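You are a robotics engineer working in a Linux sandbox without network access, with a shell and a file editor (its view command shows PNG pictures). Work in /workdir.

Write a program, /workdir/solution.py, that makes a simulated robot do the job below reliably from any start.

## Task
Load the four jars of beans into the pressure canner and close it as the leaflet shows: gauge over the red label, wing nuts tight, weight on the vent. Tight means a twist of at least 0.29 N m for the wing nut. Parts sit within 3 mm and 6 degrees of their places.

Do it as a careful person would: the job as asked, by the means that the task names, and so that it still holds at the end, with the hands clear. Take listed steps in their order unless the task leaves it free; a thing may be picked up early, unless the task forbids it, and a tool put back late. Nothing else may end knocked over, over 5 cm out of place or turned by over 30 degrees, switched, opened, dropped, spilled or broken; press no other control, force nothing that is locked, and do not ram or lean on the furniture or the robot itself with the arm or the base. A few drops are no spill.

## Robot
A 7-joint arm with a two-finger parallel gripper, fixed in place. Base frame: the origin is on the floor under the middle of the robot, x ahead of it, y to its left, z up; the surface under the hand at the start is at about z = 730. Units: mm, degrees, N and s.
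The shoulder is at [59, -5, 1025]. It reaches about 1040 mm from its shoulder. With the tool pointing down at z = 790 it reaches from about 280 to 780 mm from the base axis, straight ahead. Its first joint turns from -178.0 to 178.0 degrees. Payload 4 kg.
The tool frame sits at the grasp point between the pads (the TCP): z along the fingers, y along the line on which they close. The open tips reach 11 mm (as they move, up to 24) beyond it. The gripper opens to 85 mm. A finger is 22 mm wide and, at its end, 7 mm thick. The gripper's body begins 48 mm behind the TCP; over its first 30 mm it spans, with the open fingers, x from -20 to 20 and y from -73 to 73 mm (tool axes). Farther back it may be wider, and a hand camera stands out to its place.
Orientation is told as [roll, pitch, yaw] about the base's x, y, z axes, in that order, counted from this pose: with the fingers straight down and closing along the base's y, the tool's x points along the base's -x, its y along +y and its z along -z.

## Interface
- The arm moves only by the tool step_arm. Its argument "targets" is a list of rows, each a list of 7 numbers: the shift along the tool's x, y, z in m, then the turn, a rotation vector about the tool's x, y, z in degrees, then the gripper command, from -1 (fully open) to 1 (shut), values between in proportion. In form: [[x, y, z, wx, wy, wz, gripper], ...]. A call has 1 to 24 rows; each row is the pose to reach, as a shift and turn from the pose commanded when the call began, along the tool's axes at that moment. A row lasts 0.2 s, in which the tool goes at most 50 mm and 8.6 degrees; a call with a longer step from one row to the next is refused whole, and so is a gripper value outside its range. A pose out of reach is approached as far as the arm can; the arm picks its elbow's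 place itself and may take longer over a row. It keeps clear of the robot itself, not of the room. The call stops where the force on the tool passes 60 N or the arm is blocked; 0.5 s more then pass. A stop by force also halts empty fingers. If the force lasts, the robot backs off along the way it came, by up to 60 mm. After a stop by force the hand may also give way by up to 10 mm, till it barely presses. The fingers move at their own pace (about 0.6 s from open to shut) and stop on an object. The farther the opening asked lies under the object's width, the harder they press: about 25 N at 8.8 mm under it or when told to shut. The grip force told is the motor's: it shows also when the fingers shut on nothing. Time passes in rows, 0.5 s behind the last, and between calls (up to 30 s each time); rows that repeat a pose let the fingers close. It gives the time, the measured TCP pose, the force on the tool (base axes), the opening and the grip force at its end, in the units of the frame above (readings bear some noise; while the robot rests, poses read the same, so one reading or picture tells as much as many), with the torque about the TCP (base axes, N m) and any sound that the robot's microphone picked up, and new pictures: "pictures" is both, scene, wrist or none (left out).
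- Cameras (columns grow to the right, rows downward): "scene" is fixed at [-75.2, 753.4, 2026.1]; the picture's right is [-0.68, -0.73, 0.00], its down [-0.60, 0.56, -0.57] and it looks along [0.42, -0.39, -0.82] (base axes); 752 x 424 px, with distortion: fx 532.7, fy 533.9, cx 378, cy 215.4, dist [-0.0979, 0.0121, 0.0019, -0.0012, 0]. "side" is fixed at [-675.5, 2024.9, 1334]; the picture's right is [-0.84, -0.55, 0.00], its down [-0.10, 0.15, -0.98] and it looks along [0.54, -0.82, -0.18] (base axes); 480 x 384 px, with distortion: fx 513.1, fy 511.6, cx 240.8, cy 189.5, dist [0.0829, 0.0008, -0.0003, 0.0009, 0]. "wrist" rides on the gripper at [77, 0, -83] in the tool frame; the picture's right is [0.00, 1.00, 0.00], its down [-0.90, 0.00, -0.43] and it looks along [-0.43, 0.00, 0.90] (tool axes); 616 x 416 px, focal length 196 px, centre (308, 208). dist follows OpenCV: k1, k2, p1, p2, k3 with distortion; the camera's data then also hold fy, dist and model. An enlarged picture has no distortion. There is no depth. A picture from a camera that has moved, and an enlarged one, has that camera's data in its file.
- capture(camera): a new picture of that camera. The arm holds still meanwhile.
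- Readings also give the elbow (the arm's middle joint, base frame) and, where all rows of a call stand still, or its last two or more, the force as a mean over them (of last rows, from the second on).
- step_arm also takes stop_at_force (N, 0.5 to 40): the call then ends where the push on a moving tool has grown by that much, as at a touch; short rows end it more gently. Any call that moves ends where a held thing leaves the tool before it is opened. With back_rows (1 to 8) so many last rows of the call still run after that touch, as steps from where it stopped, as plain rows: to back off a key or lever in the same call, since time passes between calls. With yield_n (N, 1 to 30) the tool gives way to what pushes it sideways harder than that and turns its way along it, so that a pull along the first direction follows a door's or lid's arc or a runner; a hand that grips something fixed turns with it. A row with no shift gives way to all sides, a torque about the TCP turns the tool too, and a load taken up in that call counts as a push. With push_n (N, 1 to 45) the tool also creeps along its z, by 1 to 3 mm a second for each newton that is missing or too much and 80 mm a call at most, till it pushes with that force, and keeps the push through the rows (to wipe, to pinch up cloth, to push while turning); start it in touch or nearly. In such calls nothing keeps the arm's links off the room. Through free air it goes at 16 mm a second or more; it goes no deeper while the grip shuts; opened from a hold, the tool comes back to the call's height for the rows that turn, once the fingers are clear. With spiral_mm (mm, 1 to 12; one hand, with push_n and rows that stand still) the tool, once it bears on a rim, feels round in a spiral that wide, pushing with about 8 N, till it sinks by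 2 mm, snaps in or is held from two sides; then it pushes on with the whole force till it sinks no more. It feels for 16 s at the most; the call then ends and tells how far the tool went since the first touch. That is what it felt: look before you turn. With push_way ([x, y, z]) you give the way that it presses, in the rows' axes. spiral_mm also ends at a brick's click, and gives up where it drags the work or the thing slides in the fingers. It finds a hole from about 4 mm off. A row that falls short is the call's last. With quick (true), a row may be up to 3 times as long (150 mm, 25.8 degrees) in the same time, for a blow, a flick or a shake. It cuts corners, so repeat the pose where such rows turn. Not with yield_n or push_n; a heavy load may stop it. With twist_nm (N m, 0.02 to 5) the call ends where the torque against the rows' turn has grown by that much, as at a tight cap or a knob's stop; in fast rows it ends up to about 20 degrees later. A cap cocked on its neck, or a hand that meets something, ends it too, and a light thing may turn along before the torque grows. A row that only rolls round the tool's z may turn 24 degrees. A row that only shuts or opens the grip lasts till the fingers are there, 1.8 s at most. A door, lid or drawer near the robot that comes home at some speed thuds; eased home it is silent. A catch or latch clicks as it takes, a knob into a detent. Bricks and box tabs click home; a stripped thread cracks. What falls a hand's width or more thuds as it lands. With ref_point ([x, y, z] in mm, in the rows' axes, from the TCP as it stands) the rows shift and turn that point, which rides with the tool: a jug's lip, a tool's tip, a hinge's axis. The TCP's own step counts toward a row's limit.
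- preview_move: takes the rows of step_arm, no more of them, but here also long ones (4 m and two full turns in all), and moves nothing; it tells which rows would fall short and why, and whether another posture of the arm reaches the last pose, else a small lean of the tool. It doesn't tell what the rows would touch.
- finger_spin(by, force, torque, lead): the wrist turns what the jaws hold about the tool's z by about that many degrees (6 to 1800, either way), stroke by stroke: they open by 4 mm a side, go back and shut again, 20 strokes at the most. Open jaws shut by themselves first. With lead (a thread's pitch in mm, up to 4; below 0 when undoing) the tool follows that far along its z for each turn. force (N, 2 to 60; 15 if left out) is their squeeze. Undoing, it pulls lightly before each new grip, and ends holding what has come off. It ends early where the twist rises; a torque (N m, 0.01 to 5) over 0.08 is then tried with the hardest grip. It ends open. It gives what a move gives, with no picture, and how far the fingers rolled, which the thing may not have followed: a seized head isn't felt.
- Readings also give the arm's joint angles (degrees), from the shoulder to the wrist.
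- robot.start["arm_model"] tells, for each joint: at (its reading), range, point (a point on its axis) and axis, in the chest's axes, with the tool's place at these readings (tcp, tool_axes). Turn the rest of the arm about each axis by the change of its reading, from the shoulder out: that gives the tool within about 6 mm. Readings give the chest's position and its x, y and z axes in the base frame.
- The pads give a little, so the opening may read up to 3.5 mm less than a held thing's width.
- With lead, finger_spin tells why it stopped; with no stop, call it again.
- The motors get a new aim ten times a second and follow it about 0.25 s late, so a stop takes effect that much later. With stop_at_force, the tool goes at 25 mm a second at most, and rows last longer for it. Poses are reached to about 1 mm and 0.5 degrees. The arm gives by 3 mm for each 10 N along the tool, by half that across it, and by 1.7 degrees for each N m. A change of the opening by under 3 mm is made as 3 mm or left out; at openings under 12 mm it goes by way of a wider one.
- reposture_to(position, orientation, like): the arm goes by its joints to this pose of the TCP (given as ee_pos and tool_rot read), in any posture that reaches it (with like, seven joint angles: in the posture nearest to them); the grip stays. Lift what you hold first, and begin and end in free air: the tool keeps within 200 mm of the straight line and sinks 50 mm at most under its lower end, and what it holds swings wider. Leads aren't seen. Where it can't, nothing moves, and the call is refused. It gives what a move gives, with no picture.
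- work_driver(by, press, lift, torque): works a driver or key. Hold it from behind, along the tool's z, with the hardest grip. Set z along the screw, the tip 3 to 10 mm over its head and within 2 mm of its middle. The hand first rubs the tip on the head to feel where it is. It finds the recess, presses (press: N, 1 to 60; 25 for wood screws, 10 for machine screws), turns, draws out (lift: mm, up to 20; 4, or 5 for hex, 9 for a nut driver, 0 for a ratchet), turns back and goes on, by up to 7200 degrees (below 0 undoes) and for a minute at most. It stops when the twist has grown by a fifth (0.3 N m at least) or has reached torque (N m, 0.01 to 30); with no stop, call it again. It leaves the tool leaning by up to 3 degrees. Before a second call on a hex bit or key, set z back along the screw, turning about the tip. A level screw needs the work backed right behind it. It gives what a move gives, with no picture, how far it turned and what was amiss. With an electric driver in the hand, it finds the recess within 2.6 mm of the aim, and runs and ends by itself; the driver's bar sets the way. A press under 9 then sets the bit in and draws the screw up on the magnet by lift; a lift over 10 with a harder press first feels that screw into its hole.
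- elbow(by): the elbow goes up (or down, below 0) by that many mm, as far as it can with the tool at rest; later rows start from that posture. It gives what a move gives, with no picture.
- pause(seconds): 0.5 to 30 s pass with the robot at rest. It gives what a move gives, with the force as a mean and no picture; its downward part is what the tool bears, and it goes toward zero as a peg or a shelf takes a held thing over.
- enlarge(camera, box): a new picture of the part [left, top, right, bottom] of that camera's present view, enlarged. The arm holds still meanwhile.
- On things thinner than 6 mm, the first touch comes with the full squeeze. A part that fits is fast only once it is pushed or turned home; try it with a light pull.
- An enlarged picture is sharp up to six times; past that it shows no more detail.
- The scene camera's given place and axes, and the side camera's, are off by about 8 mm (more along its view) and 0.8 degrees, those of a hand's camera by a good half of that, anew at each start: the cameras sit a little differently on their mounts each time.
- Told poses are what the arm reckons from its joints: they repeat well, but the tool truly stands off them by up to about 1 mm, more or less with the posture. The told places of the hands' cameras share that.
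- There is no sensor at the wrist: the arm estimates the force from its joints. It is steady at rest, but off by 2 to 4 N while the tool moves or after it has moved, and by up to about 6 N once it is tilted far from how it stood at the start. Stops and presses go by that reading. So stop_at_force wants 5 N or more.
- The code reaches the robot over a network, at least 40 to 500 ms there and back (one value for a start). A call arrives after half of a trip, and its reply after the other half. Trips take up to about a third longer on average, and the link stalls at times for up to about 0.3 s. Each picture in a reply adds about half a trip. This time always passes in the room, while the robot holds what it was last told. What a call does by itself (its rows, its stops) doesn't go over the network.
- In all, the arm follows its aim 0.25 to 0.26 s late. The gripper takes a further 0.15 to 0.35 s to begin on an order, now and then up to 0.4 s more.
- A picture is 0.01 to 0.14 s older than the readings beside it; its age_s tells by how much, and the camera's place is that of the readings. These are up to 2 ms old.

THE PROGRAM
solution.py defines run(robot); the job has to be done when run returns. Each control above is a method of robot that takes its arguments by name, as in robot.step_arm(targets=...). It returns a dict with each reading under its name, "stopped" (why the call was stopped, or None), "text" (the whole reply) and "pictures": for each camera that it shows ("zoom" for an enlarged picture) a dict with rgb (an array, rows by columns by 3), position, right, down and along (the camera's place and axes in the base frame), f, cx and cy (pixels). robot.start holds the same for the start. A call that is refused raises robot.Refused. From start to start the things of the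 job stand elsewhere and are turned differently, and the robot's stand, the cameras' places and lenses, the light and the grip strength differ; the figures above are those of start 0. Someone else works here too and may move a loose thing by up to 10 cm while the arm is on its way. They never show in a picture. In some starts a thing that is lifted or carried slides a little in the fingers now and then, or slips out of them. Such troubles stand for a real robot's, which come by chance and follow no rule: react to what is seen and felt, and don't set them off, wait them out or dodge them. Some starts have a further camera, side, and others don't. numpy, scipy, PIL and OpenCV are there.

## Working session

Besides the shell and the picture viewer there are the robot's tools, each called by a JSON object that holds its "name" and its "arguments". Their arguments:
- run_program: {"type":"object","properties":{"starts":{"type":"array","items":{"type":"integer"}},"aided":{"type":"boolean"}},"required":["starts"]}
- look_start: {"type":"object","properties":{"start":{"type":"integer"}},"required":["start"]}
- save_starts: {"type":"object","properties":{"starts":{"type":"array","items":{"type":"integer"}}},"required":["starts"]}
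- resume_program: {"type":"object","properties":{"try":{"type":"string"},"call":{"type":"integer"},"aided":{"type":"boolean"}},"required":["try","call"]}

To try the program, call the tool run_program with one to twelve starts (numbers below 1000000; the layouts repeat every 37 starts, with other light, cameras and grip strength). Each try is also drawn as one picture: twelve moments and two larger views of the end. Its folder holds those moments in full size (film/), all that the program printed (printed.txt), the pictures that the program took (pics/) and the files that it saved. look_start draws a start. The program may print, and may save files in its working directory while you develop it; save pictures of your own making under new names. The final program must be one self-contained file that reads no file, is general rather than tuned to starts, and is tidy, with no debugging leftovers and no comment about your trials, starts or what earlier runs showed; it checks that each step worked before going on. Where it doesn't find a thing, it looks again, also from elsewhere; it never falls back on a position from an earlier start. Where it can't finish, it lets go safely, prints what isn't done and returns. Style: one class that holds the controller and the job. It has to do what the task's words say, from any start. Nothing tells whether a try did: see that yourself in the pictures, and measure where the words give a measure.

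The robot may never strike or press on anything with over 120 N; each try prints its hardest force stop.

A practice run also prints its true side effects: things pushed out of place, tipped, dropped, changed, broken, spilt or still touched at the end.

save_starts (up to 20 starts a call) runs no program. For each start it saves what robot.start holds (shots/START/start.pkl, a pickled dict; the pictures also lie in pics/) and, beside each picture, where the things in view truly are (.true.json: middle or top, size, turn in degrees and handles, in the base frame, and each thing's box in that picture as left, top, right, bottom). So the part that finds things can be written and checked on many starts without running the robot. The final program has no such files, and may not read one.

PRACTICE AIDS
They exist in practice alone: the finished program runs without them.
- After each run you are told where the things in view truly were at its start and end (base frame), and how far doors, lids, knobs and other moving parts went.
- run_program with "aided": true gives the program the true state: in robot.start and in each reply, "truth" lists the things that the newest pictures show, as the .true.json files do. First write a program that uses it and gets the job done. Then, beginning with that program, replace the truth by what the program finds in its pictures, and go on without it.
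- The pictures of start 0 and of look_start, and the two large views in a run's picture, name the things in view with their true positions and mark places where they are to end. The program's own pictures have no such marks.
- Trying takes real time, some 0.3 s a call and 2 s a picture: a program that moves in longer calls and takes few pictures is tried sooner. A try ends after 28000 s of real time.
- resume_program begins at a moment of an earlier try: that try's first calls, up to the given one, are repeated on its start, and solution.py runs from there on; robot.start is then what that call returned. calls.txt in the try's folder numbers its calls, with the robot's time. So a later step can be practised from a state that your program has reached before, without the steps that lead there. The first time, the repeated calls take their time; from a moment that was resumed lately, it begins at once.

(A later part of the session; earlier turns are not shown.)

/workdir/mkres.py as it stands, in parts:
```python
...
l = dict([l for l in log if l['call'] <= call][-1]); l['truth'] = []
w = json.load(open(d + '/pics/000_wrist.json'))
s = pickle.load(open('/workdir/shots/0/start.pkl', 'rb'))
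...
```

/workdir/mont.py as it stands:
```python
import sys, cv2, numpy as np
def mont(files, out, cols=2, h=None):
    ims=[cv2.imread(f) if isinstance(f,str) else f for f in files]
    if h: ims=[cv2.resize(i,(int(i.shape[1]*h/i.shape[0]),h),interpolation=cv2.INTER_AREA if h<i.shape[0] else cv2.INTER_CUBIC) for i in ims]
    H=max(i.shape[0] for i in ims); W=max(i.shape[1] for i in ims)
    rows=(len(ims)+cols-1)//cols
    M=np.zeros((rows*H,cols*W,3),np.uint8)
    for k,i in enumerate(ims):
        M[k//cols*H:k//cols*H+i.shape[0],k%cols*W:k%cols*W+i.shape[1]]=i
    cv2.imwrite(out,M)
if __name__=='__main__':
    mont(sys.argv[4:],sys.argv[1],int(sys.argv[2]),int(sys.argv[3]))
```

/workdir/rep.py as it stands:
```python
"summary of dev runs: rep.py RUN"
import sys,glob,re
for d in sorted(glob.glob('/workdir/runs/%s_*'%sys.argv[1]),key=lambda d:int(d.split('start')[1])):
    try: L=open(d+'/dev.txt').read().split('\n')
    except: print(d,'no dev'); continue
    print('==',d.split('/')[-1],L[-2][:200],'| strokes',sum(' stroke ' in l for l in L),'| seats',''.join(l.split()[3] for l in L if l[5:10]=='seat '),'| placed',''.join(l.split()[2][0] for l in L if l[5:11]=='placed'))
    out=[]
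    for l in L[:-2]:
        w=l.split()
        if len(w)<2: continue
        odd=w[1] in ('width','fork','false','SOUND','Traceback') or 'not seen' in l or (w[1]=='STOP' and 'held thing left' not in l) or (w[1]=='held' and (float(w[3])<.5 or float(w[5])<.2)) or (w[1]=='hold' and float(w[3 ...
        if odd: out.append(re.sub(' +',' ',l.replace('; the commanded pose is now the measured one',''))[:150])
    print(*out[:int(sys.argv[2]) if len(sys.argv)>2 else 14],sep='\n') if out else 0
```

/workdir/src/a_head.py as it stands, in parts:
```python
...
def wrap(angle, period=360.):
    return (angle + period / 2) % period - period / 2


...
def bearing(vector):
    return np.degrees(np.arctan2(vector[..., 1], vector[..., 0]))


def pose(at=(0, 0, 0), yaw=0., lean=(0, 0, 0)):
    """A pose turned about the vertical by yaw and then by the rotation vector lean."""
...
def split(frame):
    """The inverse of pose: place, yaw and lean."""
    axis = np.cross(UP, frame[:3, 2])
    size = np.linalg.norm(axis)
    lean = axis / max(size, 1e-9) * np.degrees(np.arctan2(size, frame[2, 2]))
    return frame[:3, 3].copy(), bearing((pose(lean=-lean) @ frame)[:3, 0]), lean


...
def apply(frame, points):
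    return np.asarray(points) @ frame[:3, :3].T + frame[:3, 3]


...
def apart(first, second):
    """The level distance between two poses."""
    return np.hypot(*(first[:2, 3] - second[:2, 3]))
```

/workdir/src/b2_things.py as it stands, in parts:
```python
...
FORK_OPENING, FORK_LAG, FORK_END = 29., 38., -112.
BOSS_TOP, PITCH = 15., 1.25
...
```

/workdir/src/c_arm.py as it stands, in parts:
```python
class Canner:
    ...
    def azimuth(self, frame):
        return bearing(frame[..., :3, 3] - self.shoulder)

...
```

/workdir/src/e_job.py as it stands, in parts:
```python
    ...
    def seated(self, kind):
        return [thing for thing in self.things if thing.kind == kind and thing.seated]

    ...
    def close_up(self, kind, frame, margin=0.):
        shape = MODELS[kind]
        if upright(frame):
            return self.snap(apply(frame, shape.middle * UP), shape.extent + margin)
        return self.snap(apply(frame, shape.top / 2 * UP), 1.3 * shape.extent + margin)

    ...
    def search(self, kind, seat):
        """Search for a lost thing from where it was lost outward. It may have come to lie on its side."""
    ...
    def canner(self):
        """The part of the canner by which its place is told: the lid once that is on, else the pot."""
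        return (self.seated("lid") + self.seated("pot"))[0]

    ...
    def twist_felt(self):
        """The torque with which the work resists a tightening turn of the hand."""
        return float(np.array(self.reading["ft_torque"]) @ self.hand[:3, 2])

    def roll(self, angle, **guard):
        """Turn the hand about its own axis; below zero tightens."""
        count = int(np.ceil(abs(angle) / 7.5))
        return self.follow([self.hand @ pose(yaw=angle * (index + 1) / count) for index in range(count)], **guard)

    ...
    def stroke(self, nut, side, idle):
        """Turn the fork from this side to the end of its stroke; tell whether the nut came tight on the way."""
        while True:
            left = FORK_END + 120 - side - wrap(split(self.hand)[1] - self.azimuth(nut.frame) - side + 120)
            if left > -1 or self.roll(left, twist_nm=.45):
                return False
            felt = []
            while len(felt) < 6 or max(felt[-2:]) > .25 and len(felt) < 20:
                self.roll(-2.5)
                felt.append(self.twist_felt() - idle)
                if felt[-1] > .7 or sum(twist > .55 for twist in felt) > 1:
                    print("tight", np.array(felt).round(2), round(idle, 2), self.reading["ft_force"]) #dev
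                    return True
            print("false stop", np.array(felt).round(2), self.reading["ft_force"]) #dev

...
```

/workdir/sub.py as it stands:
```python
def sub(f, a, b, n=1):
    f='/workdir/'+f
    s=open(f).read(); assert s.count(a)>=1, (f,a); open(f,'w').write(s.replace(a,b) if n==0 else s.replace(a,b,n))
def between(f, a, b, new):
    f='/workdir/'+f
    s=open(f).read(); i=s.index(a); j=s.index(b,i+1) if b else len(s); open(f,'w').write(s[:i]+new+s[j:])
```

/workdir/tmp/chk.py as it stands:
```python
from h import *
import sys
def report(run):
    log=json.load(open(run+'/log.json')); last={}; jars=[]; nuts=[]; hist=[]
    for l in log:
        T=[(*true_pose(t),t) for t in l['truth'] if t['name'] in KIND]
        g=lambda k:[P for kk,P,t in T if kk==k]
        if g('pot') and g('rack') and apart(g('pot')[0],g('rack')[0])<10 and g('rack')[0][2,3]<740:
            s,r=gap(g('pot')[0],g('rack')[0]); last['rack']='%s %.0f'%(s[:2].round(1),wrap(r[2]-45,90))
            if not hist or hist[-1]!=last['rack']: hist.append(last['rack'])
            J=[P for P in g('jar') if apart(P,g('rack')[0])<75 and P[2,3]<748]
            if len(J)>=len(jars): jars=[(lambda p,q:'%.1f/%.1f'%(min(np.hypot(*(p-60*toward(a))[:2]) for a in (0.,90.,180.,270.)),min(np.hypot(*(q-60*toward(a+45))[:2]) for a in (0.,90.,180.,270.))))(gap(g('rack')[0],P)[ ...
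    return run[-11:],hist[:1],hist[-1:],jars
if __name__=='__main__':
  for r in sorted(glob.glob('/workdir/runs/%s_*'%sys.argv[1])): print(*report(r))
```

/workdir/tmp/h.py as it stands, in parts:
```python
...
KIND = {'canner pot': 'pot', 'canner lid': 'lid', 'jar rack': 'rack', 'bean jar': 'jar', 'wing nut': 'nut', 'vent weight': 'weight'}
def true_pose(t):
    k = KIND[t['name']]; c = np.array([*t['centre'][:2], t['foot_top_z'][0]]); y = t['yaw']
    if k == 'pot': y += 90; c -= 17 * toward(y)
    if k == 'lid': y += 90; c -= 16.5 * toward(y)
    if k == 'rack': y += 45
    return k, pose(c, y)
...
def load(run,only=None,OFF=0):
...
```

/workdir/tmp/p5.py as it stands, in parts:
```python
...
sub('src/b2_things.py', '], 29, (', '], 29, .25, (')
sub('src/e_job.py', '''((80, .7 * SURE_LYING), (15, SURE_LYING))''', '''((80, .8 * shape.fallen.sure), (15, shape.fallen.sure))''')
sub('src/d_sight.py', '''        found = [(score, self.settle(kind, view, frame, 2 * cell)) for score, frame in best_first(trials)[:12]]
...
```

```bash
cd /workdir; python3 rep.py 043 16; cp -r src /tmp/src_bak6
```

```text
== 043_start37 DONE | strokes 39 | seats 00000000100 | placed rrjjjjlnnnw
 183 MISHAP the jar slipped out of the fingers [435.4 504.5 983.9] stopped in row 4: the held thing left the tool
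 190 FOUND jar [461.6 516.5 758.4] 108.0170298507212 [-27.8 85.6 0. ] true[-0.1 0.4 -0.4] tilt 91/90
 224 TURN jar 52.7 57.2 False [522.5 536.3 764.4] 18.017029850721197 [-0. 0. 0.] [399.5 338. 764.4] 40.0 [ 0. 0. -0.]
 240 SOUND 434.7 heard: thud
 240 MISHAP the jar slipped out of the fingers [ 514.5 527.3 1035.5] stopped in row 9: the held thing left the tool
 261 FOUND jar [522.2 527.8 758.4] 109.99907920472882 [-30.8 84.6 0. ] true[-0.1 0.4 -0.4] tilt 91/90
 261 TURN jar 53.9 57.2 False [581.4 549.4 764.3] 19.999079204728815 [ 3.4 -9.4 0. ] [398.7 337.3 764.3] 39.99999999999999 [ 6.4 -7.7 0. ]
 283 TURN jar 20.7 57.2 True [402.8 340.7 762.7] 39.99999999999999 [-28.9 34.5 0. ] [573.3 327.3 798.1] 140.0 [28.9 34.5 -0. ]
 809 STOP 1797.1 stopped in row 20: the force on the tool passed its limit at 60 N (the readings are from after the stop)
 815 false stop [-0. 0.1 0.2 0.6 -0.1 0.2] [0.0, 2.5, 1.0]
 839 SOUND 1846.8 heard: thud
 839 MISHAP the weight slipped out of the fingers [ 533.5 -89.9 1020. ] stopped in row 9: the held thing left the tool
 851 FOUND weight [343. -81.4 745.6] 65.81712305676943 [36.9 82.1 -0. ] true[ 0.7 -0.4 0.4] tilt 90/90
 851 TURN weight 36.2 31.2 True [368.1 -92.7 756.2] -24.18287694323058 [18.4 41.1 -0. ] [ 608.1 -233.2 757.4] -140.00000000000003 [-28.9 34.5 0. ]
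== 043_start39 DONE | strokes 39 | seats 0000000000 | placed rjjjjlnnnw
 232 DRAW [-125.6 -33.5 0. ] 840.2511478878209
 233 DRAWN 711.2921505165738 [4.1, 0.8, 0.1] None
 300 held nut 0.66 was 0.14 0 [-0.2 0. 0.6] [-1.8 0. -8.6] true[2. 0.7 0.7] tilt 0/0
 576 SOUND 1375.9 heard: thud
 576 MISHAP the nut slipped out of the fingers [ 548.6 187.8 1016.2] stopped in row 7: the held thing left the tool
== 043_start40 DONE | strokes 39 | seats 00000000100 | placed rjjjjjlnnnw
== 043_start41 DONE | strokes 39 | seats 0000000012300 | placed rjjjjlnnnw
 128 SOUND 214.6 heard: thud
 128 MISHAP the jar slipped out of the fingers [ 93. 568.6 1030.2] stopped in row 6: the held thing left the tool
 140 FOUND jar [ 88.7 533.7 758.3] -18.503770188700475 [ 85.3 -28.6 0. ] true[-1.2 0.6 -0.3] tilt 91/90
 204 TURN jar 53.4 57.2 False [ 68.4 473. 764.3] 71.49622981129951 [-0. -0. 0.] [ 99.5 548. 764.3] -140.0 [-0. 0. 0.]
 232 TURN jar 21.2 57.2 True [102.5 550.5 762.9] 40.00000000000002 [-25.7 30.6 0. ] [ 85.4 660. 797.5] -1.133815235013816e-14 [ -0. -50. 0.]
 281 held jar 0.69 was 0.14 2 [ 1.1 -0. -4.8] [ 0.4 0.6 -0. ] true[ 1.5 -0.7 0.5] tilt 1/1
 307 DRAW [-63.5 -29.5 0. ] 768.3210620961686
 308 DRAWN 698.597025469938 [-0.3, 1.3, -2.2] None
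 504 measure nut 0.05 [-2.3 1.7 0. ] [ 0. 0. -10.5] true[ 34.6 -48. 0.3] tilt 0/0
 504 MISSED nut [ 0.3 0.1 -0.7]
== 043_start42 DONE | strokes 39 | seats 00000000100 | placed rjjjjlnnnw
 96 held jar 0.62 was 0.19 2 [ 0.2 -0.1 -6.5] [ 0.2 0.3 -0. ] true[0.4 1.3 0.2] tilt 0/1
 690 MISHAP the weight slipped out of the fingers [689.1 20.7 800.8] None
 692 SOUND 1639.9 heard: thud
 706 FOUND weight [652. 177.5 745.7] 19.64961845305037 [84.8 30.3 -0. ] true[ 2.2 -0.7 0.3] tilt 87/90
 706 TURN weight 20.4 31.2 True [661.3 151.6 756.3] 109.64961845305038 [42.4 15.1 -0. ] [548.1 126.8 757.5] 39.99999999999999 [-28.9 34.5 0. ]
 717 measure weight 0.53 [0.9 0. 0.1] [ 0. -0.1 -0. ] true[1. 1. 0.3] tilt 87/90
 719 hold weight 0.48 [ 0.1 0. -0.1] [-0. 0.5 0. ] true[-0.2 0.9 0.3] tilt 87/90
 720 MISHAP the weight slipped out of the fingers [661.8 149.2 787.3] stopped in row 8: the held thing left the tool
 728 FOUND weight [651.2 172. 745.7] 22.09132418237413 [83.4 33.8 -0. ] true[1.3 0.5 0.3] tilt 90/90
 728 TURN weight 20.5 31.2 True [661.5 146.5 756.3] 112.09132418237414 [41.7 16.9 -0. ] [548.1 126.8 757.5] 39.99999999999999 [-28.9 34.5 0. ]
 739 measure weight 0.48 [-1.4 0. 0.4] [-0. 4.8 0. ] true[0.6 2.4 0.3] tilt 90/90
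 741 hold weight 0.46 [0.2 0. 0.1] [ 0. -0. -0.] true[1.4 2.4 0.3] tilt 90/90
 750 held weight 0.45 was 0.37 77 [-0.9 -0.3 -0.5] [-2. 3.4 -0.1] true[ 0.5 -0.3 -0.3] tilt 5/0
== 043_start43 DONE | strokes 39 | seats 00000000010 | placed rjjjjlnnnw
 246 DRAW [-124.6 -37. 0. ] 860.8922334574694
 247 DRAWN 730.6116568565858 [-0.3, 1.6, -1.5] None
== 043_start44 DONE | strokes 39 | seats 0000000000 | placed rjjjjlnnnw
 189 LOST jar
 572 held nut 0.61 was 0.15 0 [-0.4 0.1 0.1] [-1.8 0.4 -5.2] true[ 0.7 -0.2 0.7] tilt 0/0
== 043_start45 DONE | strokes 39 | seats 0000000000 | placed rjjjjjlnnnw
 241 DRAW [-70. 2.6 0. ] 758.8298611582836
 242 DRAWN 693.5439661198384 [-0.1, -0.1, 0.9] None
```

```bash
cd /workdir; awk '$1>=660 && $1<=835' runs/043_start37/dev.txt | cut -c1-200; grep -E "^(80[0-9]|81[0-6]) " runs/043_start37/calls.txt | cut -c1-200
```

```text
 661 stroke 0 0.71 [ 0.1  0.2 -0. ] [0.  0.  0.7] 15.0 0.3 true[1.5 1.2 0.1] tilt 0/0
 668 tight [-0.   0.2  0.6  0.6] -0.03 [0.5, -0.8, 1.2]
 669   STOP 1426.8 stopped in row 5: the held thing left the tool; the commanded pose is now the measured one
 671 posture [50.3, 31.0, 43.2, 92.4, -22.5, 65.5, -14.5]
 673 plan nut 10.1 160 [-2.7 -7.5  0. ] [413.8 -48.3 729.8] [15.8, 1.1, -6.7, 100.0, 0.0, 58.3, 0.0]
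 684   measure nut 0.73 [ 0.4 -0.3  0. ] [ 0.   0.  -0.1] true[ 0.2 -0.5  0.2] tilt 0/0
 686   hold nut 0.7 [-0.2 -1.   0. ] [0.  0.  0.8] true[ 0.3 -0.3  0.2] tilt 0/0
 688 held nut 0.83 was 0.78 0 [-0.  0. -0.] [0.3 0.  0.1] true[ 0.5 -0.7 -0.3] tilt 0/0
 694 held nut 0.74 was 0.72 0 [0.3 0.  0.3] [ 0.3 -0.4 -0.1] true[ 2.3 -0.   0.3] tilt 0/0
 695 ear [ 0.5 -0.8  0. ]
 697 post 0.68 [ 0.9 -0.4  0. ]
 699 held nut 0.82 was 0.75 0 [-0.1  0.1 -0.1] [ 0.4 -0.   0.1] true[ 2.4 -0.2  0.3] tilt 0/0
 703 held nut 0.74 was 0.71 0 [0.3 0.1 0.3] [ 0.3 -0.2  0.1] true[ 2.4  0.2 -0.2] tilt 0/0
 703 seat nut 0 [ 0.8 -0.5 -0.4] [-0.1  0.1 -0.1] [-1.3, 1.1, 6.1]
 706   measure nut 0.75 [-0.4  0.1  0. ] [0.  0.  0.3] true[ 1.2  0.2 -0.8] tilt 0/0
 706 placed nut [-0.4  0.1  0. ] [0.  0.  0.3]
 711 stroke 0 0.7 [ 0.5 -0.3 -0.1] [0.  0.  0.2] 22.9 0.1 true[ 1.8 -0.  -0.7] tilt 0/0
 718 stroke 0 0.77 [ 1.   0.1 -0.1] [0. 0. 0.] 22.5 0.1 true[ 1.5  0.9 -0.3] tilt 0/0
 726 stroke 0 0.75 [-0.   0.2 -0.2] [0.  0.  3.2] 21.7 0.4 true[1.4 0.8 0.5] tilt 0/0
 734 stroke 0 0.74 [ 0.3 -0.4 -0.1] [0. 0. 3.] 21.0 0.2 true[1.7 1.2 0.2] tilt 0/0
 742 stroke 0 0.75 [ 0.1 -0.  -0.1] [0.  0.  1.2] 20.2 0.2 true[ 1.7  1.3 -0.1] tilt 0/0
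 750 stroke 0 0.75 [ 0.1 -0.1 -0.1] [ 0.   0.  -2.2] 19.5 0.3 true[1.8 1.4 0.7] tilt 0/0
 758 stroke 0 0.74 [-0.1  0.3 -0.2] [ 0.   0.  -0.5] 18.8 0.5 true[1.5 1.3 0.4] tilt 0/0
 766 stroke 0 0.71 [-0.   0.1 -0. ] [ 0.  0. -0.] 18.1 0.5 true[1.5 1.2 0.1] tilt 0/0
 774 stroke 0 0.72 [-0.  -0.1 -0. ] [0.  0.  0.7] 17.5 0.5 true[1.5 1.2 0.7] tilt 0/0
 782 stroke 0 0.7 [ 0.2 -0.  -0. ] [0.  0.  2.9] 16.8 0.5 true[1.5 1.4 0.4] tilt 0/0
 790 stroke 0 0.7 [ 0.1  0.1 -0. ] [0.  0.  0.6] 16.2 0.2 true[1.5 1.4 1. ] tilt 0/0
 798 stroke 0 0.73 [ 0.1 -0.4 -0.1] [ 0.  0. -1.] 15.5 0.2 true[1.9 1.6 0.7] tilt 0/0
 806 stroke 0 0.71 [-0.1  0.1 -0.1] [ 0.   0.  -0.7] 14.9 0.3 true[1.8 1.4 0.3] tilt 0/0
 809   STOP 1797.1 stopped in row 20: the force on the tool passed its limit at 60 N (the readings are from after the stop); the commanded pose is now the measured one
 814   STOP 1803.2 stopped in row 1: the held thing left the tool; the commanded pose is now the measured one
 815 false stop [-0.   0.1  0.2  0.6 -0.1  0.2] [0.0, 2.5, 1.0]
 818 tight [0.5 0.9] -0.04 [-0.9, -0.4, 0.8]
 819   STOP 1809.1 stopped in row 5: the held thing left the tool; the commanded pose is now the measured one
 821 posture [23.3, 26.6, 43.7, 99.3, -20.6, 62.3, -8.4]
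 823 plan weight 0.2 -45 [0. 0. 0.] [ 374.5 -273.1  729.8] [-22.5, -3.7, -14.2, 104.6, -1.6, 58.3, 1.9]
 833   measure weight 0.76 [-0.3  0.4  0. ] [ 0.  0. -0.] true[ 1.5 -1.3  0.2] tilt 0/0
 835   hold weight 0.74 [ 0.  -0.1  0. ] [ 0.  0. -0.] true[ 1.5 -1.2  0.2] tilt 0/0
800 1768.2 s step_arm
801 1773.4 s step_arm
802 1775.6 s step_arm
803 1777.4 s step_arm
804 1782.9 s step_arm
805 1788.1 s step_arm
806 1788.4 s enlarge
807 1789.6 s step_arm
808 1792.4 s step_arm
809 1797.1 s step_arm
810 1798.6 s step_arm
811 1799.7 s step_arm
812 1800.7 s step_arm
813 1802.3 s step_arm
814 1803.2 s step_arm
815 1804.2 s step_arm
816 1805.5 s step_arm
```

```bash
cd /workdir; cat > tmp/e12.py <<'E'
def experiment(c):
    c.opening = FORK_OPENING
    nut = c.seated('nut')[-1]
    nut = min(c.seated('nut'), key=lambda t: apart(t.frame, c.hand))
    print(c.reading['joint angles'], c.hand[:3, 3], nut.frame[:3, 3], c.reading['width'])
    def say(): print(round(wrap(split(c.hand)[1] - c.azimuth(nut.frame))), c.hand[:3, 3], c.reading['ft_force'], c.reading['ft_torque'], c.reading['width'], c.reading['finger_force'], c.reading['stopped'])
    say()
    c.roll(-105, twist_nm=.45); say()
    for i in range(18):
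        c.roll(-4); say()
        if i % 3 == 0 or np.linalg.norm(c.reading['ft_force']) > 10: c.close_up('nut', nut.frame)
        if np.linalg.norm(c.reading['ft_force']) > 30 or c.twist_felt() > 1: break
    return True
E
python3 mkres.py 043_start37 808 tmp/e12.py
```

```text
1696 solution.py
```

{"name": "resume_program", "arguments": {"try": "043_start37", "call": 808, "aided": true}}

```text
start 37: the program ran to its end; ended at 1817 s after 21 calls; force stops 0; side effects: cn nut0 is still touched; picture: runs/044_start37/film.png
truly, at the start (base frame, mm): canner pot middle [577.0, 65.0, 813.0], turned -90.0 degrees; jar rack middle [585.0, 339.0, 792.0], turned -86.0 degrees; bean jar middle [437.0, 503.0, 782.0], turned 96.0 degrees; bean jar middle [399.0, 99.0, 782.0], turned -88.0 degrees; bean jar middle [387.0, 329.0, 782.0], turned 128.0 degrees; bean jar middle [388.0, 215.0, 782.0], turned 66.0 degrees; canner lid middle [616.0, -239.0, 768.0], turned -101.0 degrees; vent weight middle [375.0, -274.0, 750.0], turned -52.0 degrees; wing nut middle [414.0, -49.0, 742.0], turned 86.0 degrees; wing nut middle [353.0, -100.0, 742.0], turned -166.0 degrees; wing nut middle [421.0, -160.0, 742.0], turned 42.0 degrees
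truly, at the end (base frame, mm): canner pot middle [576.0, 64.0, 813.0], turned -90.0 degrees; jar rack middle [559.0, 64.0, 798.0], turned -91.0 degrees; bean jar middle [517.0, 23.0, 796.0], turned -130.0 degrees; bean jar middle [517.0, 107.0, 796.0], turned 93.0 degrees; bean jar middle [602.0, 106.0, 796.0], turned 123.0 degrees; bean jar middle [602.0, 21.0, 796.0], turned -12.0 degrees; canner lid middle [576.0, 64.0, 906.0], turned -91.0 degrees; vent weight middle [375.0, -274.0, 750.0], turned -52.0 degrees; wing nut middle [491.0, -50.0, 895.0], turned 159.0 degrees; wing nut middle [691.0, 63.0, 895.0], turned 155.0 degrees; wing nut middle [493.0, 180.0, 895.0], turned 11.0 degrees
DONE 1816.6
```

```bash
cd /workdir; cat runs/044_start37/dev.txt | cut -c1-220; cd runs/044_start37/pics; python3 /workdir/mont.py /workdir/tmp/o.png 3 330 $(ls *.png | grep zoom | tail -6); ls | tail
```

```text
   0 [0.8, 24.6, 10.6, 100.6, -5.0, 55.2, 110.6] [489.1 -52.2 916.7] [489.1 -51.6 882.8] 29.3
   0 106 [489.1 -52.2 916.7] [0.3, -0.7, 2.0] [0.09, -0.01, 0.05] 29.3 0.1 None
   1 0 [488.2 -51.5 916.7] [-1.3, 0.5, 0.2] [0.26, 0.12, -0.02] 29.6 1.2 None
   2 -4 [488.1 -51.4 916.7] [-2.6, 1.0, 0.2] [0.21, -0.18, 0.06] 29.6 1.1 None
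   4 -7 [488.4 -51.5 916.7] [-1.3, 2.2, 2.3] [0.01, -0.08, -0.03] 29.6 0.8 None
   5 -12 [488.5 -51.6 916.7] [-1.7, 1.5, 1.2] [0.2, -0.01, 0.07] 29.6 1.1 None
   6 -15 [488.1 -51.  916.7] [-0.6, 1.2, 0.4] [0.31, 0.11, 0.04] 29.6 0.4 None
   8 -19 [488.1 -50.9 916.4] [-3.2, 1.7, 1.7] [0.06, -0.23, 0.1] 30.0 1.5 None
   9 -23 [488.9 -50.7 916.8] [-1.6, 1.8, 1.2] [0.4, -0.16, 0.22] 28.5 8.7 None
  10 -27 [489.  -50.6 916.8] [-3.3, 1.3, 1.6] [0.16, -0.28, 0.34] 28.5 8.7 None
  12 -31 [489.  -50.6 916.8] [-1.9, 1.1, 1.4] [0.29, 0.04, 0.33] 28.5 8.3 None
  13 -34 [489.  -50.6 916.8] [-1.2, 1.8, 0.5] [0.29, -0.14, 0.61] 28.5 8.9 None
  14 -38 [488.9 -50.5 916.7] [-0.9, 1.7, 1.0] [0.3, 0.01, 0.72] 28.9 10.0 None
  16 -42 [488.9 -50.5 916.7] [-1.9, 1.6, 2.6] [0.39, 0.03, 0.79] 28.9 10.6 None
  17   STOP 1812.2 stopped in row 1: the held thing left the tool; the commanded pose is now the measured one
  17 -47 [490.8 -50.9 917.3] [1.1, -0.5, 0.6] [0.0, 0.19, 0.61] 30.8 18.9 stopped in row 1: the held thing left the tool; the commanded pose is now the measured one
  18   STOP 1813.8 stopped in row 1: the held thing left the tool; the commanded pose is now the measured one
  18 -51 [490.8 -50.7 917.5] [0.2, 0.1, 0.5] [0.08, 0.08, -0.04] 36.9 2.0 stopped in row 1: the held thing left the tool; the commanded pose is now the measured one
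  20 -54 [490.3 -51.  917.8] [-1.3, -0.7, 1.8] [0.15, -0.22, 0.92] 30.8 18.0 None
  21 -57 [490.2 -50.9 917.8] [-1.6, -2.2, 0.9] [-0.11, -0.2, 1.2] 30.8 18.5 None
DONE
878_zoom.json
878_zoom.png
882_zoom.json
882_zoom.png
886_zoom.json
886_zoom.png
890_zoom.json
890_zoom.png
894_zoom.json
894_zoom.png
```

View /workdir/tmp/o.png

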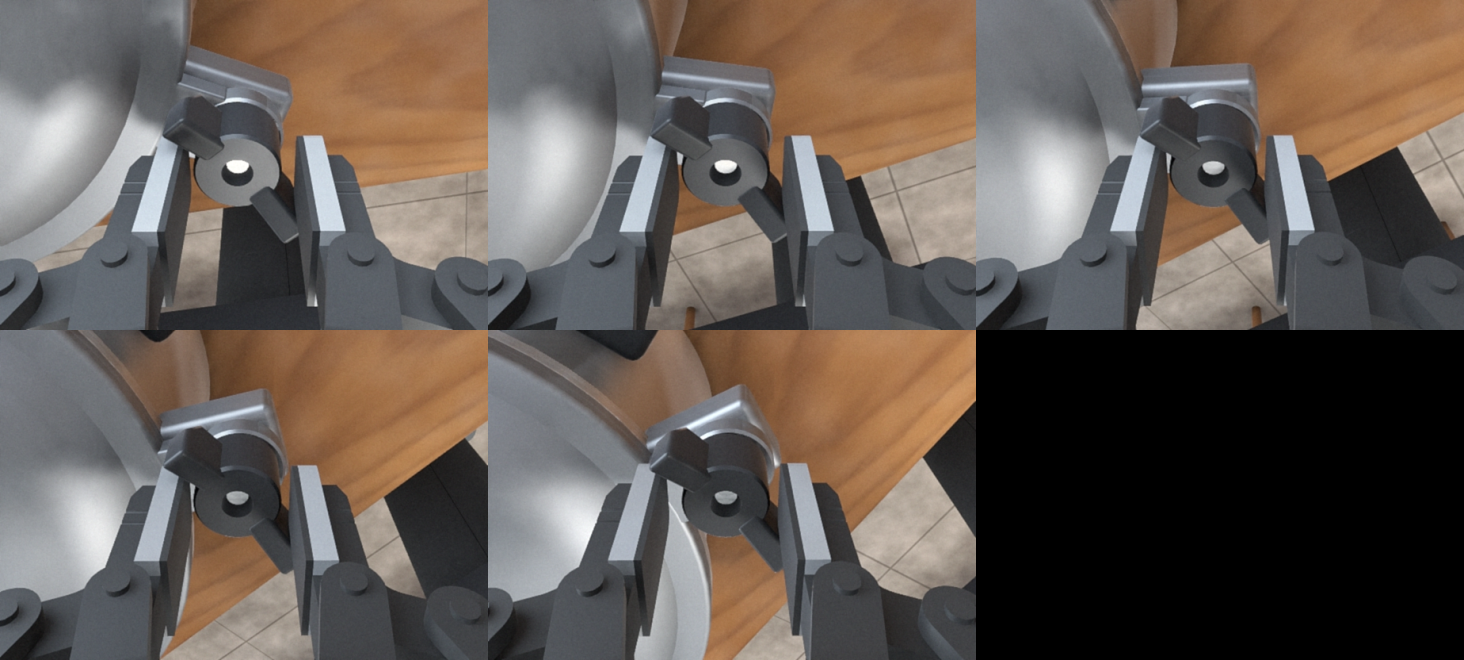

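```bash
cd /workdir; python3 - <<'E'
from sub import *
f='src/e_job.py'
sub(f,'''    def roll(self, angle, **guard):''','''    def roll(self, angle, stride=7.5, **guard):''')
sub(f,'''np.ceil(abs(angle) / 7.5))''','''np.ceil(abs(angle) / stride))''')
sub(f,'''tell whether the nut came tight on the way."""
''','''tell whether the nut came tight on the way."""
        stride = 3.5 if nut.frame[2, 3] < self.canner().frame[2, 3] + BOSS_TOP + PITCH else 7.5
''')
sub(f,"self.roll(left, twist_nm=.45)","self.roll(left, stride, twist_nm=.45)")
E
grep -h " seat nut\| post \| ear " runs/043_start41/dev.txt runs/043_start43/dev.txt runs/043_start40/dev.txt| cut -c1-150; echo; grep -h "placed" runs/043_start{37,40,45}/dev.txt | grep -v "nut\|weight" | cut -c1-100; cd tmp; python3 chk.py 043; awk '$1>=178 && $1<=200' ../runs/043_start44/dev.txt | cut -c1-150; grep -h "tight" ../runs/043*/dev.txt | cut -c1-120
```

```text
 372 ear [-0.1  1.8  0. ]
 374 post 0.59 [0.1 1.8 0. ]
 379 seat nut 0 [-0.   0.3 -0.8] [-0.4 -0.4  0.8] [-0.5, 0.1, 2.6]
 539 ear [-1.8 -1.   0. ]
 541 post 0.57 [ 0.1 -0.3  0. ]
 547 seat nut 0 [-1.1 -0.4  2.6] [-0.2  3.3  0.3] [-0.3, 1.0, 0.7]
 554 seat nut 1 [-1.5 -0.   2.6] [-0.3  0.4  0. ] [1.1, -1.7, 0.5]
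 561 seat nut 2 [0.8 0.4 3.8] [-0.1  0.3  0. ] [0.1, 0.1, 0.5]
 568 seat nut 3 [ 0.   0.6 -0.2] [0.1 0.9 0.1] [2.4, 0.8, 4.4]
 703 ear [2.1 0.  0. ]
 705 post 0.77 [1.3 0.1 0. ]
 710 seat nut 0 [ 0.2 -0.1  0.3] [ 0.  -0.3  0. ] [0.9, 1.6, 5.3]
 848 post 0.21 [-0.2  0.1  0. ]
 312 ear [-0.3  0.7  0. ]
 314 post 0.6 [-0.4 -1.   0. ]
 320 seat nut 0 [ 0.3 -0.  -0.3] [-0.1  0.  -0.2] [-0.5, 2.7, 3.4]
 453 ear [-1.1 -1.7  0. ]
 455 post 0.68 [0.7 0.4 0. ]
 461 seat nut 0 [-0.4  0.1 -0.5] [0.8 0.4 1.2] [-2.9, -0.4, 5.3]
 594 ear [0.3 0.8 0. ]
 596 post 0.76 [ 0.4 -0.8  0. ]
 602 seat nut 0 [ 0.1 -0.2  3.9] [ 0.1 -0.  -0.1] [-1.4, 2.9, -1.9]
 609 seat nut 1 [-0.6  0.4 -0.6] [-0.2 -0.2 -0.1] [-0.5, 0.8, 4.7]
 745 post 0.65 [-0.9  0.3  0. ]
 277 ear [-3.5  1.9  0. ]
 279 post 0.5 [ 0.3 -0.2  0. ]
 284 seat nut 0 [-0.2  0.2 -0.3] [0.1 0.1 0.3] [-1.1, 0.8, 0.4]
 416 ear [ 0.5 -2.3  0. ]
 418 post 0.59 [-1.3 -1.5  0. ]
 424 seat nut 0 [ 0.6 -0.4  4.6] [-0.  -0.   0.1] [-0.8, 0.7, 0.7]
 430 seat nut 1 [-0.7  0.3 -0.4] [ 0.1 -0.   0.1] [0.0, 0.8, 2.7]
 567 ear [ 0.9 -0.2  0. ]
 569 post 0.83 [ 0.3 -0.2  0. ]
 575 seat nut 0 [ 0.5 -0.  -0.6] [ 0.2 -0.8  0.6] [-1.4, -0.9, 1.2]
 710 post 0.47 [-0.9 -0.4  0. ]

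  95 placed rack [1.1 1.4 0. ] [0.  0.  0.3]
 103 placed rack [ 0.5 -0.   0. ] [ 0.   0.  -0.1]
 134 placed jar [-0.1 -0.2  0. ] [0. 0. 0.]
 166 placed jar [0.3 1.  0. ] [0. 0. 0.]
 224 placed jar [0.1 0.2 0. ] [0. 0. 0.]
 347 placed jar [-1.  -0.1  0. ] [0. 0. 0.]
 385 placed lid [0.2 0.1 0. ] [ 0.   0.  -0.2]
  76 placed rack [0.6 0.3 0. ] [ 0.   0.  -0.1]
 109 placed jar [-0.5  0.6  0. ] [ 0.  0. -0.]
 142 placed jar [0.4 0.8 0. ] [ 0.  0. -0.]
 173 placed jar [0.8 0.9 0. ] [ 0.  0. -0.]
 204 placed jar [-0.   1.8  0. ] [0. 0. 0.]
 212 placed jar [0.3 0.9 0. ] [0. 0. 0.]
 254 placed lid [0.4 0.4 0. ] [ 0.   0.  -0.2]
  81 placed rack [ 1.2 -0.9  0. ] [ 0.   0.  -0.4]
 112 placed jar [-0.1  0.9  0. ] [0. 0. 0.]
 148 placed jar [-0.3 -0.2  0. ] [0. 0. 0.]
 178 placed jar [0.7 1.2 0. ] [0. 0. 0.]
 210 placed jar [-0.7  1.5  0. ] [0. 0. 0.]
 218 placed jar [0.5 1.2 0. ] [0. 0. 0.]
 284 placed lid [-0.5 -0.7  0. ] [0.  0.  0.1]
043_start37 ['[1. 0.] 0'] ['[-0.1  1.1] 1'] ['0.9/1.4', '2.1/2.9', '1.1/2.0', '0.1/1.9']
043_start39 ['[-0.7 -0.2] 0'] ['[-0.   0.5] 0'] ['2.2/2.2', '1.3/1.4', '0.2/0.4', '1.1/0.9']
043_start40 ['[0.7 0.7] 0'] ['[-0.  -0.2] 0'] ['1.4/1.2', '0.8/0.7', '1.2/1.2', '2.0/2.2']
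043_start41 ['[ 0.  -1.4] 0'] ['[ 0.7 -0.7] 0'] ['1.0/2.0', '0.0/1.0', '2.2/2.0', '2.0/2.3']
043_start42 ['[-0.8  0.9] 0'] ['[-0.8  0.9] -1'] ['1.2/0.7', '0.3/0.5', '2.2/0.7', '1.3/1.0']
043_start43 ['[-0.  -0.5] -1'] ['[-0.  -0.5] -1'] ['0.9/0.4', '0.9/0.6', '0.9/0.5', '1.3/0.7']
043_start44 ['[-2.1 -1. ] 0'] ['[-1.4 -0.2] 0'] ['0.8/2.2', '0.3/1.5', '1.8/2.9', '0.8/1.3']
043_start45 ['[-2.2  0.2] 0'] ['[-2.2 -0.1] 0'] ['2.8/2.9', '1.7/3.6', '2.2/3.1', '0.8/1.4']
 180   measure jar 0.82 [-0.3  0.8  0. ] [ 0.  0. -0.] true[ 1.4 -0.5  0.6] tilt 0/0
 180 placed jar [-0.3  0.8  0. ] [ 0.  0. -0.]
 180 plan jar 4.0 -165 [ 2.1 -7.7  0. ] [ 59.3 698.8 729.4] [57.4, 65.2, 23.5, 25.4, -27.7, 96.2, -52.7]
 189 LOST jar
 196 plan jar 4.5 -165 [ 2.1 -7.7  0. ] [139.9 718.7 729.4] [90.4, 30.6, 1.3, 59.6, -1.1, 69.4, 0.7]
 521 tight [0.1 0.1 0.6 0.8] -0.09 [0.7, -1.9, -0.3]
 668 tight [-0.   0.2  0.6  0.6] -0.03 [0.5, -0.8, 1.2]
 818 tight [0.5 0.9] -0.04 [-0.9, -0.4, 0.8]
 414 tight [0.8] -0.08 [0.1, -1.3, -0.6]
 556 tight [-0.   0.3  0.5  0.5  0.7] -0.02 [1.1, -0.3, 0.0]
 722 tight [0.2 0.5 0.5 0.6 0.7] 0.01 [-1.8, -1.8, -0.6]
 393 tight [-0.   0.5 -0.1  0.3  0.8] 0.05 [2.6, -0.5, -2.1]
 539 tight [-0.   0.3  0.5  0.6  0.8] 0.0 [-0.6, -0.7, 0.1]
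 683 tight [0.  0.7] 0.04 [0.8, 0.1, 0.1]
 487 tight [0.1 0.5 0.7 0.8] -0.11 [0.1, 0.3, 0.7]
 679 tight [0.1 0.3 0.1 0.7 0.5 0.  0.6] -0.12 [2.0, 0.8, 0.5]
 820 tight [-0.1  0.7  0.7] -0.12 [1.3, -0.2, -1.4]
 383 tight [ 0.5 -0.1 -0.   1. ] 0.17 [-2.9, -2.2, 2.7]
 528 tight [0.5 0.8] 0.22 [-1.2, -1.0, -0.9]
 668 tight [0.  0.6 0.1 0.6] 0.25 [0.3, -1.5, -0.1]
 427 tight [0.1 0.7 0.8] -0.01 [-0.2, 0.8, 1.2]
 569 tight [0.2 0.5 0.8] -0.04 [0.2, 1.9, -1.0]
 718 tight [0.  0.6 0.7] -0.06 [1.0, -0.1, -0.5]
 408 tight [0.4 0.6 0.7] -0.02 [2.6, -0.5, 0.4]
 548 tight [0.1 0.2 0.6 0.6] 0.06 [3.2, 1.0, -0.7]
 688 tight [0.1 0.5 0.9] 0.08 [0.3, 0.0, 0.4]
 418 tight [-0.1  0.2  0.6  0.7] 0.15 [-0.8, -1.1, 3.5]
 557 tight [0.6 0.4 0.7] 0.12 [-3.2, -0.6, 2.4]
 698 tight [0.6 0.  0.8] 0.15 [-0.3, -3.4, 1.2]
```

```bash
cd /workdir/tmp; cat chk.py; python3 - <<'E'
import json
l=json.load(open('/workdir/runs/043_start45/log.json'))
for x in l:
    if 'measure place' in x['tag']: print(x['call'],[(t['name'],t['centre'],t['yaw']) for t in x['truth'] if t['name'] in('canner pot','jar rack')]); 
print([t for t in l[60]['truth'] if 'rack' in t['name']])
E
```

```text
from h import *
import sys
def report(run):
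    log=json.load(open(run+'/log.json')); last={}; jars=[]; nuts=[]; hist=[]
    for l in log:
        T=[(*true_pose(t),t) for t in l['truth'] if t['name'] in KIND]
        g=lambda k:[P for kk,P,t in T if kk==k]
        if g('pot') and g('rack') and apart(g('pot')[0],g('rack')[0])<10 and g('rack')[0][2,3]<740:
            s,r=gap(g('pot')[0],g('rack')[0]); last['rack']='%s %.0f'%(s[:2].round(1),wrap(r[2]-45,90))
            if not hist or hist[-1]!=last['rack']: hist.append(last['rack'])
            J=[P for P in g('jar') if apart(P,g('rack')[0])<75 and P[2,3]<748]
            if len(J)>=len(jars): jars=[(lambda p,q:'%.1f/%.1f'%(min(np.hypot(*(p-60*toward(a))[:2]) for a in (0.,90.,180.,270.)),min(np.hypot(*(q-60*toward(a+45))[:2]) for a in (0.,90.,180.,270.))))(gap(g('rack')[0],P)[0],gap(g('pot')[0],P)[0]) for P in J]
    return run[-11:],hist[:1],hist[-1:],jars
if __name__=='__main__':
  for r in sorted(glob.glob('/workdir/runs/%s_*'%sys.argv[1])): print(*report(r))
81 [('canner pot', [493.0, 401.0, 813.0], 52.0), ('jar rack', [508.0, 389.0, 798.0], -38.0)]
112 [('canner pot', [493.0, 401.0, 813.0], 52.0), ('jar rack', [508.0, 390.0, 798.0], -38.0)]
148 [('canner pot', [493.0, 401.0, 813.0], 52.0), ('jar rack', [508.0, 390.0, 798.0], -38.0)]
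178 [('canner pot', [493.0, 401.0, 813.0], 52.0), ('jar rack', [508.0, 390.0, 798.0], -38.0)]
210 [('canner pot', [493.0, 401.0, 813.0], 52.0), ('jar rack', [508.0, 390.0, 798.0], -38.0)]
218 [('canner pot', [493.0, 401.0, 813.0], 52.0), ('jar rack', [508.0, 390.0, 798.0], -38.0)]
284 [('canner pot', [493.0, 401.0, 813.0], 52.0), ('jar rack', [508.0, 390.0, 798.0], -38.0)]
312 [('canner pot', [493.0, 401.0, 813.0], 52.0), ('jar rack', [508.0, 390.0, 798.0], -38.0)]
452 [('canner pot', [493.0, 401.0, 813.0], 52.0), ('jar rack', [508.0, 389.0, 798.0], -38.0)]
592 [('canner pot', [493.0, 401.0, 813.0], 52.0), ('jar rack', [508.0, 389.0, 798.0], -38.0)]
740 [('canner pot', [493.0, 401.0, 813.0], 51.0), ('jar rack', [508.0, 389.0, 798.0], -39.0)]
[{'name': 'jar rack', 'centre': [508.0, 390.0, 798.0], 'size': [200.0, 200.0, 124.0], 'yaw': -38.0, 'tilt': 0, 'foot_top_z': [736.0, 860.0]}]
```

```bash
cd /workdir/tmp; cat > t28.py <<'E'
from h import *
import re
rows=[]
for run in sorted(glob.glob('/workdir/runs/03[34]_*')+glob.glob('/workdir/runs/04[23]_*')):
    log=json.load(open(run+'/log.json')); L=open(run+'/dev.txt').read().split('\n')
    for l in log:
        if 'measure place' not in l['tag']: continue
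        line=[x for x in L if x[:4].strip()==str(l['call']) and ' placed ' in x]
        if not line: continue
        kind=line[0].split()[2]
        if kind not in('rack','jar'): continue
        T=[true_pose(t) for t in l['truth'] if t['name'] in KIND]; g=lambda k:[P for kk,P in T if kk==k]
        if not g('pot') or not g('rack'): continue
        pot=np.array([t['frame'] for t in l['things'] if t['kind']=='pot'][0])
        m=[x for x in L if x[:4].strip()==str(l['call']) and ' measure ' in x][0]
        if 'true[' not in m: continue
        tr=np.array([float(a) for a in re.search(r'true\[(.*?)\]',m).group(1).split()])
        e=tr[:2]-(g('pot')[0][:2,3]-pot[:2,3])   # true minus measured, relative to the pot
        w=json.load(open(sorted(glob.glob(run+'/pics/000_wrist.json'))[0]))
        az=bearing(pot[:3,3]-[60,0,0])
        rows.append((kind,run[-11:],apply(pose(yaw=-az),[*e,0])[:2]))
for k in('rack','jar'):
    E=np.array([r[2] for r in rows if r[0]==k]); print(k,len(E),'mean',E.mean(0),'sd',E.std(0),'max',np.linalg.norm(E,axis=1).max())
import chk
A=[];B=[]
for run in sorted(glob.glob('/workdir/runs/03[34]_*')+glob.glob('/workdir/runs/04[23]_*')):
    r=chk.report(run); A+=[[float(x) for x in j.split('/')] for j in r[3]]
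    if r[2]: B.append(np.hypot(*[float(x) for x in re.search(r'\[(.*)\]',r[2][0]).group(1).split()]))
A=np.array(A); print(len(A),np.sqrt((A**2).mean(0)),np.sort(A[:,0])[-8:],np.sort(A[:,1])[-8:]); print(np.sort(B))
E
python3 t28.py
```

```text
rack 34 mean [-0.31  0.01] sd [0.98 0.41] max 2.4615541372956504
jar 120 mean [-0.52 -0.03] sd [1.13 0.71] max 2.690123852110746
116 [1.19 1.5 ] [2.1 2.2 2.2 2.2 2.2 2.2 2.3 2.8] [2.4 2.5 2.8 2.9 2.9 2.9 3.1 3.6]
[0.   0.   0.1  0.1  0.2  0.3  0.5  0.5  0.71 0.71 0.73 0.73 0.8  0.8  0.81 0.81 0.91 0.99 0.99 1.   1.1  1.2  1.22 1.41 1.43 1.49 1.55 1.71 2.2  2.21]
```

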